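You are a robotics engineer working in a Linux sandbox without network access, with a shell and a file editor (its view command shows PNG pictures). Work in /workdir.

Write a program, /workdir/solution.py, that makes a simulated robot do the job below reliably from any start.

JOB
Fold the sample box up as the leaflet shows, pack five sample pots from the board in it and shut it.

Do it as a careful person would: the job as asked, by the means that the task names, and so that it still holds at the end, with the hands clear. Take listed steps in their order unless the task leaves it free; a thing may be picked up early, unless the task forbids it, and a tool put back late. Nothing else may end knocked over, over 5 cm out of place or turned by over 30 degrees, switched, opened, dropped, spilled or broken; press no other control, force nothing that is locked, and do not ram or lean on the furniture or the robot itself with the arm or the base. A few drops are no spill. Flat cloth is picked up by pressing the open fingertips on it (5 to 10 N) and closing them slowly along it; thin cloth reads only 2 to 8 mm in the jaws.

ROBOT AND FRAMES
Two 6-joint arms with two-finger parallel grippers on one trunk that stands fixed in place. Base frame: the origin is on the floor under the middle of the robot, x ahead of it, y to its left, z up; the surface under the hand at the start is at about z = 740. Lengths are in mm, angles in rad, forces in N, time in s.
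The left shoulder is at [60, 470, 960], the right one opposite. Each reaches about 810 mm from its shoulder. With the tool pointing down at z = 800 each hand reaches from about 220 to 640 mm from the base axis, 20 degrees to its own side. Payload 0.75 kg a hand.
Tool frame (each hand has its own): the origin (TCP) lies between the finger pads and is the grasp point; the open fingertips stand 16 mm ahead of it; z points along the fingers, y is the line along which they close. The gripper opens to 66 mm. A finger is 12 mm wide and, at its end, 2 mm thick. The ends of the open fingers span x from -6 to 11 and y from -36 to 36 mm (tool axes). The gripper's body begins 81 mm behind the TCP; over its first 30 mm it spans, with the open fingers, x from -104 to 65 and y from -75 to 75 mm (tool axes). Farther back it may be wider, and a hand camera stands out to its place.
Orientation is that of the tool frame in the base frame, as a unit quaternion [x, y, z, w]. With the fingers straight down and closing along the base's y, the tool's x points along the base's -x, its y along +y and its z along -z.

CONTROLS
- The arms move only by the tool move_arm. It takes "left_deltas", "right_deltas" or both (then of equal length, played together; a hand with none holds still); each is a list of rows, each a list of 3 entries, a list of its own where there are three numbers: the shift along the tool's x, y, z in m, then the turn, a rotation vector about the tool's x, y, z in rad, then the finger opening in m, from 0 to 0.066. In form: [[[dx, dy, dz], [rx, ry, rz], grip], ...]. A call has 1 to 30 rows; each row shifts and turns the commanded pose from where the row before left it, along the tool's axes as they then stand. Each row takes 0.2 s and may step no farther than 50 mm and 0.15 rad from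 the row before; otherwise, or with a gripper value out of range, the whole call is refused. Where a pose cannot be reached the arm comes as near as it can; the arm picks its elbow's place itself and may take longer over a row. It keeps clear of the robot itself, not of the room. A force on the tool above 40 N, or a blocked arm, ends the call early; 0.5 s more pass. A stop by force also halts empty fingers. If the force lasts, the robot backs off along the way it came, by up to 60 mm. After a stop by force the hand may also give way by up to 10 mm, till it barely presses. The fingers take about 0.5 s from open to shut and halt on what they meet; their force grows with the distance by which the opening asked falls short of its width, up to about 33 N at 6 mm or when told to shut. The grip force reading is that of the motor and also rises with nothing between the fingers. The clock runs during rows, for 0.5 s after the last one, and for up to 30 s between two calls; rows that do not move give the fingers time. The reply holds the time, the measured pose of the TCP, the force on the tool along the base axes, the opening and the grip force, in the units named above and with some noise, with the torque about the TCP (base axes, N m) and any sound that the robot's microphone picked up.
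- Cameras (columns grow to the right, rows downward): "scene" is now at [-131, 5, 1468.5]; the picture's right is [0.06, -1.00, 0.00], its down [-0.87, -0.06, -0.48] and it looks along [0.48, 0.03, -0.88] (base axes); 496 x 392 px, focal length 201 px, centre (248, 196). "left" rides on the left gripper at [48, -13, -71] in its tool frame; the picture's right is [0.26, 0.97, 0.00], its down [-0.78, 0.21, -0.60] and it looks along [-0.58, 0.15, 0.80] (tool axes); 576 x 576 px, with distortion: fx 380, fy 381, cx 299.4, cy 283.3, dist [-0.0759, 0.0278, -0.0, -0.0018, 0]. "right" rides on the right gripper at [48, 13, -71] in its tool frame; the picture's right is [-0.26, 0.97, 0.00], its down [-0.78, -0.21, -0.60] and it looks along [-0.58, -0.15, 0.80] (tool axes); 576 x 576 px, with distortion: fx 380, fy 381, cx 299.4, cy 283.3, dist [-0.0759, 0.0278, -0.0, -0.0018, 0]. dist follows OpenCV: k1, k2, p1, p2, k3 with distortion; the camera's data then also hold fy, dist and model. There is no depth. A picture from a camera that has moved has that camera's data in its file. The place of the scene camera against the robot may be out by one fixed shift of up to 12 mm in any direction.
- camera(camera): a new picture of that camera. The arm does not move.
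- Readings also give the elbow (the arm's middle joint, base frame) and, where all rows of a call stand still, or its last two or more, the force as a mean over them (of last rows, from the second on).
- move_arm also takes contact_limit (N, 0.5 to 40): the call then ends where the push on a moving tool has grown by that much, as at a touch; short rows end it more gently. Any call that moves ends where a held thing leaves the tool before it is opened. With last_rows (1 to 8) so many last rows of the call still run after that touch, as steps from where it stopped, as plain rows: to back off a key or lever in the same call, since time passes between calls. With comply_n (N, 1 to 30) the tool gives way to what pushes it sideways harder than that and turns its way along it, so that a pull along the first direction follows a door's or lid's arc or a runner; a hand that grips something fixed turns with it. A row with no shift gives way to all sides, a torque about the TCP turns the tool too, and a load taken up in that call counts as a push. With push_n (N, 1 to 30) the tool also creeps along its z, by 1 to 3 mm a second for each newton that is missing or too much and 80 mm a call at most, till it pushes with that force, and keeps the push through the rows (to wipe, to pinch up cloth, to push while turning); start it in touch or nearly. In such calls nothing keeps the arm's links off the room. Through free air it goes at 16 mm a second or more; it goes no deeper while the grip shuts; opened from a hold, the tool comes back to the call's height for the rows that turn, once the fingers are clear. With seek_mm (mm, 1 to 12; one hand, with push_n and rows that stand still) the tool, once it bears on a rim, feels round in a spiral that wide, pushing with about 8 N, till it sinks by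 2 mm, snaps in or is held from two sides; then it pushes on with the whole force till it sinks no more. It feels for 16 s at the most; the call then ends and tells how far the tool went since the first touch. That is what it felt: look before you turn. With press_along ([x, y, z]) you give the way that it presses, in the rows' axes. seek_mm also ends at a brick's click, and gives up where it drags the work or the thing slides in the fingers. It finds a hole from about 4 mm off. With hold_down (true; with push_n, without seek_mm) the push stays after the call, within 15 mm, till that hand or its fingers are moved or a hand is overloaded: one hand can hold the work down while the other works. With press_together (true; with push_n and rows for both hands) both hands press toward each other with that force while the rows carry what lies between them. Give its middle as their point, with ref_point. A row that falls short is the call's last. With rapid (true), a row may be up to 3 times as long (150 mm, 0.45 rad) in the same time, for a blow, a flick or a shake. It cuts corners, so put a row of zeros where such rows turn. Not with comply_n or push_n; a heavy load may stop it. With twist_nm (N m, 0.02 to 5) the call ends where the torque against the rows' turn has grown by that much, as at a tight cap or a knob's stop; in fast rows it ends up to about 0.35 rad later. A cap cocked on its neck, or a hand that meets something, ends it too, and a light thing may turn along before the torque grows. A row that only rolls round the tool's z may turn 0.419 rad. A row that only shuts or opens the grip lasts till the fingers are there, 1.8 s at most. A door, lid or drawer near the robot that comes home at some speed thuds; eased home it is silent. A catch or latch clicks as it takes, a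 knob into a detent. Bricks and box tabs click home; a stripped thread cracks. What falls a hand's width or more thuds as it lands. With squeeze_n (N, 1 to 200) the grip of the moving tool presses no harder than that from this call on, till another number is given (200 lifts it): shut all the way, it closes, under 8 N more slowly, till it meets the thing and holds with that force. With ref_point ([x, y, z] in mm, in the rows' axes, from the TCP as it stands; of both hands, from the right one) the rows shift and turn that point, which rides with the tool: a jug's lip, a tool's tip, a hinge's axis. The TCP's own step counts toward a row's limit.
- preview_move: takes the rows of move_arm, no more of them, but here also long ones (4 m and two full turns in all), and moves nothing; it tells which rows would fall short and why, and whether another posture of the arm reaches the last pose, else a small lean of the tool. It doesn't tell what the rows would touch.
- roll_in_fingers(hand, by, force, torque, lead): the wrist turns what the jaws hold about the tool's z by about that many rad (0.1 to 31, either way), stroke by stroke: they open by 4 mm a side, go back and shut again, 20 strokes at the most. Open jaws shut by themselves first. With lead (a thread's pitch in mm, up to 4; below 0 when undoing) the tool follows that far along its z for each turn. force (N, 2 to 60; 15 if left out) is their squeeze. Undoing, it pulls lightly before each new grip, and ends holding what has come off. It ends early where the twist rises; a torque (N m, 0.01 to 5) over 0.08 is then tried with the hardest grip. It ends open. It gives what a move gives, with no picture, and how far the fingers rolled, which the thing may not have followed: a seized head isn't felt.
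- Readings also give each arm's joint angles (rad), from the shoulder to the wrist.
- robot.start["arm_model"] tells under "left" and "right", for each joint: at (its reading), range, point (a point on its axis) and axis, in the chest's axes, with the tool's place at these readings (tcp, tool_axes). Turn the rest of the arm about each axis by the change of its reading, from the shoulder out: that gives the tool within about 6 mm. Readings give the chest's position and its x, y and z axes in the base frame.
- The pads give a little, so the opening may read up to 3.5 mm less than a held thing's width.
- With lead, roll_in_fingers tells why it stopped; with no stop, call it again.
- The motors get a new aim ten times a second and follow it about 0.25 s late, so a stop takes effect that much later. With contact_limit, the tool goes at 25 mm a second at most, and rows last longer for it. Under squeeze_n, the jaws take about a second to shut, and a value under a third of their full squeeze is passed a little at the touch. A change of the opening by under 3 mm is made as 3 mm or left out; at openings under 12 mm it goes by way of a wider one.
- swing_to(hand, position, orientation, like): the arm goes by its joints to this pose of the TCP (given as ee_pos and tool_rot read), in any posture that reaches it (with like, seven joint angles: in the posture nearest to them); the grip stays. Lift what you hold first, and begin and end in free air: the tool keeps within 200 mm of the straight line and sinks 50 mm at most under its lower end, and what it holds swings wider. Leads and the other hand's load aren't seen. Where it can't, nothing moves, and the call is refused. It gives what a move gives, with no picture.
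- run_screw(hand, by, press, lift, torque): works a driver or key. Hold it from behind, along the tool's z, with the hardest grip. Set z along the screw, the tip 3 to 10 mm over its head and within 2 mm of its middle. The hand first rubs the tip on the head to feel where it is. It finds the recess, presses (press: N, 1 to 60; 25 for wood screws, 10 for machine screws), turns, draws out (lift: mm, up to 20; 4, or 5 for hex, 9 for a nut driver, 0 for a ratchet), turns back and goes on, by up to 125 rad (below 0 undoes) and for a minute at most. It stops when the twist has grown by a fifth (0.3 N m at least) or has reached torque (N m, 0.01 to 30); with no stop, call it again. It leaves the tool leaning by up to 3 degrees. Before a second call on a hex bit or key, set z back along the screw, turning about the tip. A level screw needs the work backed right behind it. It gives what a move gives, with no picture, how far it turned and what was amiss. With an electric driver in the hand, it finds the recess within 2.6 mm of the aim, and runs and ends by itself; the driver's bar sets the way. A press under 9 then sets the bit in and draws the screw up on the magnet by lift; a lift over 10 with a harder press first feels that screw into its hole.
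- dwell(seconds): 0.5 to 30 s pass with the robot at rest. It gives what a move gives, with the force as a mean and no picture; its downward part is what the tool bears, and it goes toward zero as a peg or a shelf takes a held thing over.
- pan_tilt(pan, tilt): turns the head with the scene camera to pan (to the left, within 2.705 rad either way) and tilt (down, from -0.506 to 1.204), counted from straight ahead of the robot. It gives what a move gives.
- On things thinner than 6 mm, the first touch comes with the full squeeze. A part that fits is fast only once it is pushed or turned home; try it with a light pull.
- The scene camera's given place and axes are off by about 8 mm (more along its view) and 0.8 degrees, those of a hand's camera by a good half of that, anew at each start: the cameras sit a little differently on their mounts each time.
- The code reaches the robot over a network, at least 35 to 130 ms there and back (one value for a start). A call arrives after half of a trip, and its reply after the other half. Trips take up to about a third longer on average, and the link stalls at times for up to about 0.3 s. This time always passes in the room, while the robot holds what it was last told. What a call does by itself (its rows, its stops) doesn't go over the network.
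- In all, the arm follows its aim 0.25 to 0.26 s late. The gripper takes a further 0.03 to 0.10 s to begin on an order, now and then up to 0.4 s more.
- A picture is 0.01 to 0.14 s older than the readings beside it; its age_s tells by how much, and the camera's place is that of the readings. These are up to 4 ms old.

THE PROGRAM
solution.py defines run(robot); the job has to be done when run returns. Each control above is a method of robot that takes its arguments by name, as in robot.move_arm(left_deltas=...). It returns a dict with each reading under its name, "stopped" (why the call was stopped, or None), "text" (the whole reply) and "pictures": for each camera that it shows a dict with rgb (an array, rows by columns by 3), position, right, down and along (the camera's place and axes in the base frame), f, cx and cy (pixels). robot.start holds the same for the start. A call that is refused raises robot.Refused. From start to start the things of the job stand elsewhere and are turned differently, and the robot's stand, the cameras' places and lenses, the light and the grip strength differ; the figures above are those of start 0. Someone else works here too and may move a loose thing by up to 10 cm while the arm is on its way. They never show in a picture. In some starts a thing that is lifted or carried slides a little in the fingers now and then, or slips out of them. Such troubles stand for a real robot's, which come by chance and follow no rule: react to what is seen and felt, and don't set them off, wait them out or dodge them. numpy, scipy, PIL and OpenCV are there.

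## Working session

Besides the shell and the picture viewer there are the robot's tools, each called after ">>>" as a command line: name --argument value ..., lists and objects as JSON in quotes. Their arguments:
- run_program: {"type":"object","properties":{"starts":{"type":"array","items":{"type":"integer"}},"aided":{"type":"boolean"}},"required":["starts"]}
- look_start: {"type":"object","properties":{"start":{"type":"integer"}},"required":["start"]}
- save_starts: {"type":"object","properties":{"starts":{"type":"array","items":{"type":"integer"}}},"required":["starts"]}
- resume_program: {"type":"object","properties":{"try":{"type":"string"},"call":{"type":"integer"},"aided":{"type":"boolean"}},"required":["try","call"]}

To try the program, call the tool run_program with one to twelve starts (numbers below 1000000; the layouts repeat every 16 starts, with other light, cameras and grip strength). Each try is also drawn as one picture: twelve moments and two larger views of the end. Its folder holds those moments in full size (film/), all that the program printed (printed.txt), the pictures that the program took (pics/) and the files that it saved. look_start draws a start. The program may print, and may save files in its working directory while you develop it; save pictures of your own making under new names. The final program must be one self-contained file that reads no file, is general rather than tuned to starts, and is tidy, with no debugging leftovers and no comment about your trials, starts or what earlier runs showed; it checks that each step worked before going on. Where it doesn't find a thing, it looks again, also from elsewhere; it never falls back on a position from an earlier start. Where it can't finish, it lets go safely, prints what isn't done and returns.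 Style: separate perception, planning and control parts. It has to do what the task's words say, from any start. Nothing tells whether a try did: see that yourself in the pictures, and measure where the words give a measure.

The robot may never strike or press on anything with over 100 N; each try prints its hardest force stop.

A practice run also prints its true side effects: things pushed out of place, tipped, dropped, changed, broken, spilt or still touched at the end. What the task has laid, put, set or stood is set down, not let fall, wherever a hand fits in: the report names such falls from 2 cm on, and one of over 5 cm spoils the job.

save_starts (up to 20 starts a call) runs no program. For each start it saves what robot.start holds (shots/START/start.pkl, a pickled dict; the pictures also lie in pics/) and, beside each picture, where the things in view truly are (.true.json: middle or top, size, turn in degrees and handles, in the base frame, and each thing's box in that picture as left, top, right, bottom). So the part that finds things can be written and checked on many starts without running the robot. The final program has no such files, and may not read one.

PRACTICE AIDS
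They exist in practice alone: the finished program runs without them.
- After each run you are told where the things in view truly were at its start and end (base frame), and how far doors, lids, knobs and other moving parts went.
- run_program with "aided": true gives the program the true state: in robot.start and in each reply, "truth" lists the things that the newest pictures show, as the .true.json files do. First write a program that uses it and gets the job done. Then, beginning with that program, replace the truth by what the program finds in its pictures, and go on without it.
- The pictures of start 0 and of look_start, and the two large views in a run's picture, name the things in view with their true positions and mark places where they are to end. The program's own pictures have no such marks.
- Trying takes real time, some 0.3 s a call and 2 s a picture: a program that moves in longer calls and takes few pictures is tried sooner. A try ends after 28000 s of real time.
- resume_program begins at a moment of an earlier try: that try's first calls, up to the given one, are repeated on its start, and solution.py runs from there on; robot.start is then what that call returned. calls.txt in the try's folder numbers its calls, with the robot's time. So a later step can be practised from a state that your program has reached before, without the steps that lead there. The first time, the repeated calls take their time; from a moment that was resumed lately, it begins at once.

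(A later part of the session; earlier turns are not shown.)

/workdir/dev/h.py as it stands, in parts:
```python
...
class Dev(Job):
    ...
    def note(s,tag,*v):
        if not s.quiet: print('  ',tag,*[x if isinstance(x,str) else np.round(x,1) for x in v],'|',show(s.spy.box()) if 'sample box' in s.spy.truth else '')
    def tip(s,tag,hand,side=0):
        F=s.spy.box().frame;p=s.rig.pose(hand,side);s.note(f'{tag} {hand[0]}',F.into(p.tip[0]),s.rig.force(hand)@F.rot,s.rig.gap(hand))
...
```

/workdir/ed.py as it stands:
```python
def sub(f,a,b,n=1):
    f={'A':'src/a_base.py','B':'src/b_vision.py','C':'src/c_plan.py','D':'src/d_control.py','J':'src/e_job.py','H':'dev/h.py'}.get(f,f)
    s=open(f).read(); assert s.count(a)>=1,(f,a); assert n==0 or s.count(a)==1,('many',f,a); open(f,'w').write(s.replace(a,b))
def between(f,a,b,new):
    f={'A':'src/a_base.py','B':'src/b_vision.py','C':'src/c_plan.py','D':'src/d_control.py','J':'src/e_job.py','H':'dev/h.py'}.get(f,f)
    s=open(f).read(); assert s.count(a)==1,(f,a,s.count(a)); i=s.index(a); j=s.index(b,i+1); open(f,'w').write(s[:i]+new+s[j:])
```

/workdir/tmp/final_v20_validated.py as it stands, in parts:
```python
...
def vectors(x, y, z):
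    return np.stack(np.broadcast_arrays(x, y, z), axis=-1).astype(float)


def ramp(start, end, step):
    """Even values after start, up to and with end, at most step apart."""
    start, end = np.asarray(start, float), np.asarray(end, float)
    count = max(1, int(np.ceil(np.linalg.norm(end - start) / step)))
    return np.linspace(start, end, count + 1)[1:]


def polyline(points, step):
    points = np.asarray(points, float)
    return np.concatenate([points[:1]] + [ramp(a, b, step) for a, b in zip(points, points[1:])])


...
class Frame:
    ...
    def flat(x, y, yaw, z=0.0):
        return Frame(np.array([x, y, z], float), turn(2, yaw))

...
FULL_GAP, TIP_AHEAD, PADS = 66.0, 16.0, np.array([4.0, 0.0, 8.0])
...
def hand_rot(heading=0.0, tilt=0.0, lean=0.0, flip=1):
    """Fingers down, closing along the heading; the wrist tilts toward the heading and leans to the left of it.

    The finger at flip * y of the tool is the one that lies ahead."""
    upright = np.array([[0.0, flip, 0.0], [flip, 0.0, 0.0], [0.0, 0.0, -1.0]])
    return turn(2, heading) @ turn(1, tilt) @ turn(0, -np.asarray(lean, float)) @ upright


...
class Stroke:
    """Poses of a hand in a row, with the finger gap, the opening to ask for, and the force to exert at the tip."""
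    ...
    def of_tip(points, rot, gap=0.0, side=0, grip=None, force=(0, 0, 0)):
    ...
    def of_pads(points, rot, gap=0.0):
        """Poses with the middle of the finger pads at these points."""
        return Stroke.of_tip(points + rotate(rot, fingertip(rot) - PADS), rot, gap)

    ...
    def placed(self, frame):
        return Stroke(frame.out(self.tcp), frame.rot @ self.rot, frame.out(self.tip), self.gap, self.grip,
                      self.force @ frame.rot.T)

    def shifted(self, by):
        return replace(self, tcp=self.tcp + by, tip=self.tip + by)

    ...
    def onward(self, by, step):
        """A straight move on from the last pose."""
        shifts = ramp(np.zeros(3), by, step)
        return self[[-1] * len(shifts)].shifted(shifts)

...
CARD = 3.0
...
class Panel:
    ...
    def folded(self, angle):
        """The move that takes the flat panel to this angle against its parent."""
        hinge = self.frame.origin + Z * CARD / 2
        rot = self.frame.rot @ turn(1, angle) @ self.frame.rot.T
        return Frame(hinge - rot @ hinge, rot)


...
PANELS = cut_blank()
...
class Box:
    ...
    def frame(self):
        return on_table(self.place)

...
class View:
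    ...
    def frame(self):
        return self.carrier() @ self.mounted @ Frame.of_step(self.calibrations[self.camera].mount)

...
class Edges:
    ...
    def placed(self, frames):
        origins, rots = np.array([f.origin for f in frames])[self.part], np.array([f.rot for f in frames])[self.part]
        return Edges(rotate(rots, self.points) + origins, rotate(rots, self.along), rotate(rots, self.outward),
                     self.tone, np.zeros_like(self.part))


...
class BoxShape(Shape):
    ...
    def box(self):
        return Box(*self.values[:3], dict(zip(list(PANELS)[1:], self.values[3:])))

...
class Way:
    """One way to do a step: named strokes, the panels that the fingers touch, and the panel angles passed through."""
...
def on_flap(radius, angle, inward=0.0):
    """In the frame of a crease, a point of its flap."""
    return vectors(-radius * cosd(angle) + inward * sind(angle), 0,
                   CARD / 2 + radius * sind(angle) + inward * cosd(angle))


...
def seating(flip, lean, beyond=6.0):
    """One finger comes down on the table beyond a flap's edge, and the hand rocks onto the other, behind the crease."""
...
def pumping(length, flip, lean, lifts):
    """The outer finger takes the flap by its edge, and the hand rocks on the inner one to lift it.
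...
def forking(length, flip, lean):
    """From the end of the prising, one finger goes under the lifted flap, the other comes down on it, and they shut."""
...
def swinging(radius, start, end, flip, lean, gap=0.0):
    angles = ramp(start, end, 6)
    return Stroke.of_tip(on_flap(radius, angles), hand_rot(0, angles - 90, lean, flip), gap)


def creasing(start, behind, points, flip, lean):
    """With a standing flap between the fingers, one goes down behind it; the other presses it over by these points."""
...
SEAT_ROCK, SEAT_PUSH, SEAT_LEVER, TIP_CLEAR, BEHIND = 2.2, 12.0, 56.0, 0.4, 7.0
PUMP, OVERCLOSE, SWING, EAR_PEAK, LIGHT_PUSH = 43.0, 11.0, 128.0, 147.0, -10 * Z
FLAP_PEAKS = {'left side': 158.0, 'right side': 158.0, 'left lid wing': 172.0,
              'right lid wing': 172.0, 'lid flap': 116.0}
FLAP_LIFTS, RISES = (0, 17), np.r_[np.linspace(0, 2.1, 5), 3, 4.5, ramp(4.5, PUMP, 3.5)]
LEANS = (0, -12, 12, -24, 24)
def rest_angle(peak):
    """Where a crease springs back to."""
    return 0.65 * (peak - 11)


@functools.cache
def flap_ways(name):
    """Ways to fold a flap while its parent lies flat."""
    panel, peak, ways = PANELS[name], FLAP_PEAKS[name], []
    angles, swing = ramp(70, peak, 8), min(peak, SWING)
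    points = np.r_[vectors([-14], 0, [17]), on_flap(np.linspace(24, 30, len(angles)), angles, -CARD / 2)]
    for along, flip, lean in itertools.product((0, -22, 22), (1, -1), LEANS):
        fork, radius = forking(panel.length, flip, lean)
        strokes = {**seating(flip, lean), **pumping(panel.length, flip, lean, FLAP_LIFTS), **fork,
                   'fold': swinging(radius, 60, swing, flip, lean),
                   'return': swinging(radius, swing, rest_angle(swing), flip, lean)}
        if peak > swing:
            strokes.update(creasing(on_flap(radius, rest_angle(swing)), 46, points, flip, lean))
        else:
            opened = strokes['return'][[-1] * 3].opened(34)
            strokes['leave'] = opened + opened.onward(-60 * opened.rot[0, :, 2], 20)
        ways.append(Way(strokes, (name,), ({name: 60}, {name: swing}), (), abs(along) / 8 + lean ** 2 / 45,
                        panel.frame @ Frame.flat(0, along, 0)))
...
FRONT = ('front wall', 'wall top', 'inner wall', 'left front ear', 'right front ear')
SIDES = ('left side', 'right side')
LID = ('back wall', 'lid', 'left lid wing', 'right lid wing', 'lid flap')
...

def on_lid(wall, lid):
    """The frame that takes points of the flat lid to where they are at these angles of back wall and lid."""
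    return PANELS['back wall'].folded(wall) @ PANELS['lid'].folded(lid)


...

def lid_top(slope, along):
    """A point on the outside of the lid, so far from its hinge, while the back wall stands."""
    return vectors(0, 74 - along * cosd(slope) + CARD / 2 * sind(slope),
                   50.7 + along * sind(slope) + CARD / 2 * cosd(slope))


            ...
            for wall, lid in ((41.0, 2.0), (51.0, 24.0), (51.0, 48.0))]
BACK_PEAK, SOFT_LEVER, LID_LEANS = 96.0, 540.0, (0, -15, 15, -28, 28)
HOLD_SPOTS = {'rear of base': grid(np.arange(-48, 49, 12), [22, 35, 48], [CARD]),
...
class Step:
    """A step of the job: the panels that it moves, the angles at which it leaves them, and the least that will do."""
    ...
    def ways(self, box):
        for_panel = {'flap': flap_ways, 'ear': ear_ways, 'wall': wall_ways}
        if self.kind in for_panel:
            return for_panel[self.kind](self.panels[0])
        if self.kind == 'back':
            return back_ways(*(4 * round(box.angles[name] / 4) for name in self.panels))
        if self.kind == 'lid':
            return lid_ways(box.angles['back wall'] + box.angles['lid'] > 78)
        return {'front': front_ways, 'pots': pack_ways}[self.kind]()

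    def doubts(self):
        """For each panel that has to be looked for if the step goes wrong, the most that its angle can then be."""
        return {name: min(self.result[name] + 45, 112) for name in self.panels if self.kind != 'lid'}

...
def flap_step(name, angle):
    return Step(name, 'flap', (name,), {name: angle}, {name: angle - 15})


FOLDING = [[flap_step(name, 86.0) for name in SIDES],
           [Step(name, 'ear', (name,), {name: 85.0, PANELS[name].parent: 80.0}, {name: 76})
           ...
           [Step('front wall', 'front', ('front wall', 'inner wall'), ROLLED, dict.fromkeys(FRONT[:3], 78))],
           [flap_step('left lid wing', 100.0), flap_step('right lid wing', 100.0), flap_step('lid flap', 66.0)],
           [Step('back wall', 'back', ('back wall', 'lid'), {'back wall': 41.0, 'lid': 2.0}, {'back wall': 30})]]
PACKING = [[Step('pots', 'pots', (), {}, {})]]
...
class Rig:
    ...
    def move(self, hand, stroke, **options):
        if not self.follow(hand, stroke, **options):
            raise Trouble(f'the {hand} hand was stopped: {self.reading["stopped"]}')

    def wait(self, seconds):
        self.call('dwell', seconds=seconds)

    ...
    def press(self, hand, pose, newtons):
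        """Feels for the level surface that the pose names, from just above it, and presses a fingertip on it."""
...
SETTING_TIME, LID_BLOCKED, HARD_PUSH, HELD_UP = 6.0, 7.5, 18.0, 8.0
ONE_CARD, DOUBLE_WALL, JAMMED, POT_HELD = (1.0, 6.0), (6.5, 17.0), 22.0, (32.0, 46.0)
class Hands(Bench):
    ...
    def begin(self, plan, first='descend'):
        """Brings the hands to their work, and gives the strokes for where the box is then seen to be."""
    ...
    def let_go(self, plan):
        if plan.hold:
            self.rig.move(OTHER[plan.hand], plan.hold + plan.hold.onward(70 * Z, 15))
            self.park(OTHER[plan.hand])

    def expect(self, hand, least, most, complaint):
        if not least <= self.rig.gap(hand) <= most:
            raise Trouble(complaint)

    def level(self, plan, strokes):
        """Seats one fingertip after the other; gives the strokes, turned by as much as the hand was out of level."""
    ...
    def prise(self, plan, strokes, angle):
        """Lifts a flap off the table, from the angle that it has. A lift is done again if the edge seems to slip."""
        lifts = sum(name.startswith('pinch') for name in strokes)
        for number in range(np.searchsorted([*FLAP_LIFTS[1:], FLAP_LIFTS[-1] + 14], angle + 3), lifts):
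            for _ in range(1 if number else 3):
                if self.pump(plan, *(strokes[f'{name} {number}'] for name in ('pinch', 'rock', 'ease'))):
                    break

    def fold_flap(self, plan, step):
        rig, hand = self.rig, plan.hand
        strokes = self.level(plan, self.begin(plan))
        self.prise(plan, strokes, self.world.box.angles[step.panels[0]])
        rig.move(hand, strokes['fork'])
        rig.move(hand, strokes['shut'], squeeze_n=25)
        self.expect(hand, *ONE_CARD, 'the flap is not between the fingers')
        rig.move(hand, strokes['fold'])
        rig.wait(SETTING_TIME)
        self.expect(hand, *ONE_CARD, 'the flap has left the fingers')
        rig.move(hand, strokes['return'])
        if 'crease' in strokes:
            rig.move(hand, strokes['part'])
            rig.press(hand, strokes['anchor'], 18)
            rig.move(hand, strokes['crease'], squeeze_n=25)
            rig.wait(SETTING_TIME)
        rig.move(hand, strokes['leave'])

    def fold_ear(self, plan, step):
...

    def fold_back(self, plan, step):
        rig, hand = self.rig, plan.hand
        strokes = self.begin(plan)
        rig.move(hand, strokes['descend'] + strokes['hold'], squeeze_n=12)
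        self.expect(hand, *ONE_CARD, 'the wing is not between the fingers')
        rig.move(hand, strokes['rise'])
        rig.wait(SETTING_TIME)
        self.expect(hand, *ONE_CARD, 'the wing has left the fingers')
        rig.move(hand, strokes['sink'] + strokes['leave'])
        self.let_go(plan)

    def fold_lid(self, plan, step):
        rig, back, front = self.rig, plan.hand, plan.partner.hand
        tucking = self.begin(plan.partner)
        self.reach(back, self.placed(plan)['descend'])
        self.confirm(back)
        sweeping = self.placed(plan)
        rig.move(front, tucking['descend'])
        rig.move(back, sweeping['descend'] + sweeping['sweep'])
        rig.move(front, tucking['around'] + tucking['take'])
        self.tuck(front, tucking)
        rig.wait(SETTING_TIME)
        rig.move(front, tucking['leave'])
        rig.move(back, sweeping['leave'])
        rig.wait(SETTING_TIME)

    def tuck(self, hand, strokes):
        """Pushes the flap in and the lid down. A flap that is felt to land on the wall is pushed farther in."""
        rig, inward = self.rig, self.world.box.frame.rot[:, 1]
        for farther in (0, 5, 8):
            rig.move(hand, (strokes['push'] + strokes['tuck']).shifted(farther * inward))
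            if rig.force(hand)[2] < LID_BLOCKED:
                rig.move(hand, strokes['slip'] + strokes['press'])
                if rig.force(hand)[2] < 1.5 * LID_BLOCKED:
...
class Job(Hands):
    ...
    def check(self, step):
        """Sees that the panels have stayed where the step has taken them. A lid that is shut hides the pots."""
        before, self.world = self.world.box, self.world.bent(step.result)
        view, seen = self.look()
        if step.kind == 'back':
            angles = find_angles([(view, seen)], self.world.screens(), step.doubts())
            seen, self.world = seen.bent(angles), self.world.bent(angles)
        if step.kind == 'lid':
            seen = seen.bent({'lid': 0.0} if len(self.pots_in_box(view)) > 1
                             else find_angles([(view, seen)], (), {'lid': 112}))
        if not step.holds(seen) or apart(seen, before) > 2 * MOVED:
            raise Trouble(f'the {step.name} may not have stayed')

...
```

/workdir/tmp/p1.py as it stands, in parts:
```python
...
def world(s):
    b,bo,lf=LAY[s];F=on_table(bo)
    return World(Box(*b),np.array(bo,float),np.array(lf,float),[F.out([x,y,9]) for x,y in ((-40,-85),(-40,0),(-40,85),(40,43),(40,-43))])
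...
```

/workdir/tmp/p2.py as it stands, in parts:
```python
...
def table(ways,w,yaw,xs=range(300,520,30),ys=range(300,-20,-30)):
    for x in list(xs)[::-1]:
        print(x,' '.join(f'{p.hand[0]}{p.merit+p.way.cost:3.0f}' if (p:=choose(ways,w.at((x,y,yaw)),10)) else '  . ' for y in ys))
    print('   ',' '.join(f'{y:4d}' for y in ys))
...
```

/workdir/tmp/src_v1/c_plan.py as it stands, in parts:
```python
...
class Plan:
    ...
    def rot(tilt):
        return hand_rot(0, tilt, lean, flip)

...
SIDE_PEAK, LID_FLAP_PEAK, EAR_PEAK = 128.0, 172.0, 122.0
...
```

```bash
cd /workdir && cat > tmp/e.py <<'EOF'
from ed import *
# --- side walls only
sub('C', """FLAP_PEAKS = {'left side': 158.0, 'right side': 158.0, 'left lid wing': 172.0,
              'right lid wing': 172.0, 'lid flap': 116.0}
""", "")
sub('C', "PUMP, OVERCLOSE, SWING, EAR_PEAK, LIGHT_PUSH = 43.0, 11.0, 128.0, 147.0, -10 * Z",
    "PUMP, OVERCLOSE, SWING, SIDE_PEAK, EAR_PEAK, LIGHT_PUSH = 43.0, 11.0, 128.0, 158.0, 147.0, -10 * Z")
between('C', "@functools.cache\ndef flap_ways(name):", "@functools.cache\ndef ear_ways", '''@functools.cache
def side_ways(name):
    """Ways to fold a side wall up from the table."""
    panel, angles, ways = PANELS[name], ramp(70, SIDE_PEAK, 8), []
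    points = np.r_[vectors([-14], 0, [17]), on_flap(np.linspace(24, 30, len(angles)), angles, -CARD / 2)]
    for along, flip, lean in itertools.product((0, -22, 22), (1, -1), LEANS):
        fork, radius = forking(panel.length, flip, lean)
        strokes = {**seating(flip, lean), **pumping(panel.length, flip, lean, FLAP_LIFTS), **fork,
                   'fold': swinging(radius, 60, SWING, flip, lean),
                   'return': swinging(radius, SWING, rest_angle(SWING), flip, lean),
                   **creasing(on_flap(radius, rest_angle(SWING)), 46, points, flip, lean)}
        ways.append(Way(strokes, (name,), ({name: 60}, {name: SWING}), (), abs(along) / 8 + lean ** 2 / 45,
                        panel.frame @ Frame.flat(0, along, 0)))
    return tuple(ways)


''')
between('C', "def on_lid(wall, lid):", "def lid_top(", '''def lid_slope(box):
    """The slope from the foot of the back wall to the end of the lid, to the nearest four degrees."""
    return 4 * round((box.angles['back wall'] + box.angles['lid'] * PANELS['lid'].length / LID_REACH) / 4)


def bending(name, along, flip, lean, start, peak, end):
    """The fingers take a flap of the raised lid, move it from start to peak and back to the end, and let it go.

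    Each of the three gives the slope of the lid, the angle of the flap, and how far from its crease it is held."""
    def holding(shapes):
        poses = [Stroke.of_pads(on_flap(radius, angle) + along * Y, hand_rot(0, angle - 90, lean, flip))
                 .placed(PANELS['back wall'].folded(slope) @ PANELS[name].frame) for slope, angle, radius in shapes]
        return sum(poses[1:], poses[0])

    first, sink = holding([start]), holding(ramp(peak, end, 5))
    opened, aside = sink[[-1] * 3].opened(34), -flip * ENTRY_ASIDE * first.rot[0, :, 1]
    return {'descend': first[[0] * 4].opened(FULL_GAP).shifted(aside + np.outer([-70, -45, -20, 2], first.rot[0, :, 2])),
            'hold': first[[0] * 6].shifted(np.outer(np.linspace(1, 0, 6), aside)),
            'rise': holding(ramp(start, peak, 5)), 'sink': sink,
            'leave': opened + opened.onward(-60 * opened.rot[0, :, 2], 20)}


def lifting_lid(flip, lean):
    """The edge of the flat lid is bent up a little; the outer finger goes under it and lifts the lid off the table."""
    def outer(points, tilts=-45, gaps=FULL_GAP):
        return Stroke.of_tip(points, hand_rot(0, tilts, lean, flip), gaps, -flip, gaps * (gaps > CARD))

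    prising = {**seating(flip, lean), **pumping(PANELS['lid flap'].length, flip, lean, FLAP_LIFTS[:1])}
    under = (outer(np.linspace((-59, 0, 6), (-56, 0, 5), 8), np.linspace(-4, -45, 8))
             + outer(polyline([(-50, 0, 5), (-36, 0, 5), (-25, 0, 7)], 6)))
    slopes = ramp(2, LIFTED[0] + 1, 3)
    lift = outer(on_flap(LID_REACH + np.interp(slopes, [2, 23], [24, 16]), slopes, -CARD / 2))
    strokes = {**{name: stroke.shifted(-LID_REACH * X) for name, stroke in prising.items()},
               'lift': under.shifted(-LID_REACH * X) + lift,
               'hold': outer(lift.tip[-1], gaps=np.r_[ramp(FULL_GAP, 10, 10), [CARD] * 3])}
    return {name: stroke.placed(PANELS['back wall'].frame) for name, stroke in strokes.items()}


@functools.cache
def back_ways(slope):
    """Ways to raise the back wall by the end of the lid, which is kept taut, while the base is held down."""
    ways, stages = [], tuple({'back wall': angle} for angle in (slope, 45, 90))
    holds = {('middle of base',): 0, FRONT[:3]: 14}
    for (held_on, cost), flip, lean in itertools.product(holds.items(), (1, -1), LEANS):
        start = (slope, *LIFTED[1:]) if slope > LYING else LIFTED
        strokes = bending('lid flap', 0, flip, lean, start, (BACK_PEAK, -4, start[2] + 2), (46, -4, start[2] + 2))
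        if slope <= LYING:
            strokes = {**lifting_lid(flip, lean), **{name: strokes[name] for name in ('rise', 'sink', 'leave')}}
        ways.append(Way(strokes, (), stages, held_on, cost + lean ** 2 / 45, leading=LID))
    return tuple(ways)


@functools.cache
def wing_ways(name, slope, angle):
    """Ways to fold a wing in. The fingers come from the lid's end, so that the body of the hand passes beyond it."""
    ways, upward = [], PANELS[name].frame.rot[1, 1].round()
    for flip, lean in itertools.product((1, -1), (60,)):
        strokes = bending(name, 21 * upward, flip, lean * upward, (slope, max(angle, 30), 27), (slope, WING_PEAK, 27),
                          (slope, rest_angle(WING_PEAK), 27))
        ways.append(Way(strokes, (), ({name: angle}, {name: WING_PEAK}), leading=LID))
    return tuple(ways)


@functools.cache
def flap_ways(slope, angle):
    """Ways to fold the flap of the lid. Where the hand cannot tilt that far, it rocks the box toward the lid a bit."""
    ways = []
    for dip, flip, lean in itertools.product((0, 10, 20), (1, -1), LEANS):
        strokes = bending('lid flap', 0, flip, lean, (slope, max(angle, 30), 24), (slope - dip, FLAP_PEAK, 24),
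                          (slope, rest_angle(FLAP_PEAK), 24))
        ways.append(Way(strokes, (), ({'lid flap': angle}, {'lid flap': FLAP_PEAK, 'back wall': slope - dip}),
                        cost=dip / 4 + lean ** 2 / 45, leading=LID))
    return tuple(ways)


''')
sub('C', "BACK_PEAK, SOFT_LEVER, LID_LEANS = 96.0, 540.0, (0, -15, 15, -28, 28)",
 """BACK_PEAK, WING_PEAK, FLAP_PEAK, SOFT_LEVER, LID_LEANS = 94.0, 147.0, 116.0, 540.0, (0, -15, 15, -28, 28)
LID_REACH = PANELS['lid flap'].crease[1] - PANELS['back wall'].crease[1]
LYING, LIFTED, ENTRY_ASIDE = 10, (22, 23, 24), 8.0""")
sub('C', """        for_panel = {'flap': flap_ways, 'ear': ear_ways, 'wall': wall_ways}
        if self.kind in for_panel:
            return for_panel[self.kind](self.panels[0])
        if self.kind == 'back':
            return back_ways(*(4 * round(box.angles[name] / 4) for name in self.panels))
""", """        for_panel = {'side': side_ways, 'ear': ear_ways, 'wall': wall_ways}
        if self.kind in for_panel:
            return for_panel[self.kind](self.panels[0])
        if self.kind == 'back':
            return back_ways(lid_slope(box))
        if self.kind == 'flap':
            shape = lid_slope(box), 15 * round(box.angles[self.name] / 15)
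            return flap_ways(*shape) if self.name == 'lid flap' else wing_ways(self.name, *shape)
""")
sub('C', "return {name: min(self.result[name] + 45, 112) for name in self.panels if self.kind != 'lid'}",
         "return {name: min({**RAISED, **self.result}[name] + 45, 112) for name in self.panels if self.kind != 'lid'}")
sub('C', """    return Step(name, 'flap', (name,), {name: angle}, {name: angle - 15})


FOLDING = [[flap_step(name, 86.0) for name in SIDES],""", """    return Step(name, 'flap', (*LID[:2], name), {name: angle}, {name: angle - 15})


RAISED = {'back wall': 41.0, 'lid': 2.0, 'lid flap': 0.0}
FOLDING = [[Step(name, 'side', (name,), {name: 86.0}, {name: 71}) for name in SIDES],""")
sub('C', """           [flap_step('left lid wing', 100.0), flap_step('right lid wing', 100.0), flap_step('lid flap', 66.0)],
           [Step('back wall', 'back', ('back wall', 'lid'), {'back wall': 41.0, 'lid': 2.0}, {'back wall': 30})]]""",
"""           [Step('back wall', 'back', tuple(RAISED), RAISED, {'back wall': 30})],
           [flap_step('left lid wing', 88.0), flap_step('right lid wing', 88.0)],
           [flap_step('lid flap', 66.0)]]""")

sub('J', "    def fold_flap(self, plan, step):", "    def fold_side(self, plan, step):")
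sub('J', """        if 'crease' in strokes:
            rig.move(hand, strokes['part'])
            rig.press(hand, strokes['anchor'], 18)
            rig.move(hand, strokes['crease'], squeeze_n=25)
            rig.wait(SETTING_TIME)
            self.note('peak')
""", """        rig.move(hand, strokes['part'])
        rig.press(hand, strokes['anchor'], 18)
        rig.move(hand, strokes['crease'], squeeze_n=25)
        rig.wait(SETTING_TIME)
        self.note('peak')
""")
between('J', "    def fold_back(self, plan, step):", "    def fold_lid(", '''    def fold_back(self, plan, step):
        rig, hand = self.rig, plan.hand
        strokes = self.begin(plan)
        if 'lift' in strokes:
            levelled = self.level(plan, strokes, PANELS['back wall'].frame)
            self.prise(plan, levelled, self.world.box.angles['lid flap'], PANELS['back wall'].frame)
            self.note('prised')
            rig.move(hand, levelled['lift'])
            self.note('lifted')
        else:
            rig.move(hand, strokes['descend'])
        self.bend(hand, strokes)
        self.let_go(plan)

    def fold_flap(self, plan, step):
        strokes = self.begin(plan)
        self.rig.move(plan.hand, strokes['descend'])
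        self.note('entered')
        self.bend(plan.hand, strokes)

    def bend(self, hand, strokes):
        rig = self.rig
        rig.move(hand, strokes['hold'], squeeze_n=25)
        self.expect(hand, *ONE_CARD, 'the flap is not between the fingers')
        rig.move(hand, strokes['rise'])
        rig.wait(SETTING_TIME)
        self.expect(hand, *ONE_CARD, 'the flap has left the fingers')
        rig.move(hand, strokes['sink'])
        self.note('sunk')
        rig.move(hand, strokes['leave'])
        self.note('left')

''')
sub('J', "        if step.kind == 'back':\n            angles", "        if step.kind in ('back', 'flap'):\n            angles")
EOF
python -c "exec(open('tmp/e.py').read())" && grep -n "way.frame" src/*.py
```

```text
src/c_plan.py:823:        cost, held = way.cost + AMPLE * spent.count(way), way.strokes['hold'][-1].placed(way.frame)
src/e_job.py:192:        frame = self.world.box.frame @ plan.way.frame
src/e_job.py:236:        axis, levelled, bias = (self.world.box.frame @ plan.way.frame).rot[:, 1], strokes, 0.0
src/e_job.py:249:        rig, hand, crease = self.rig, plan.hand, self.world.box.frame @ plan.way.frame
```

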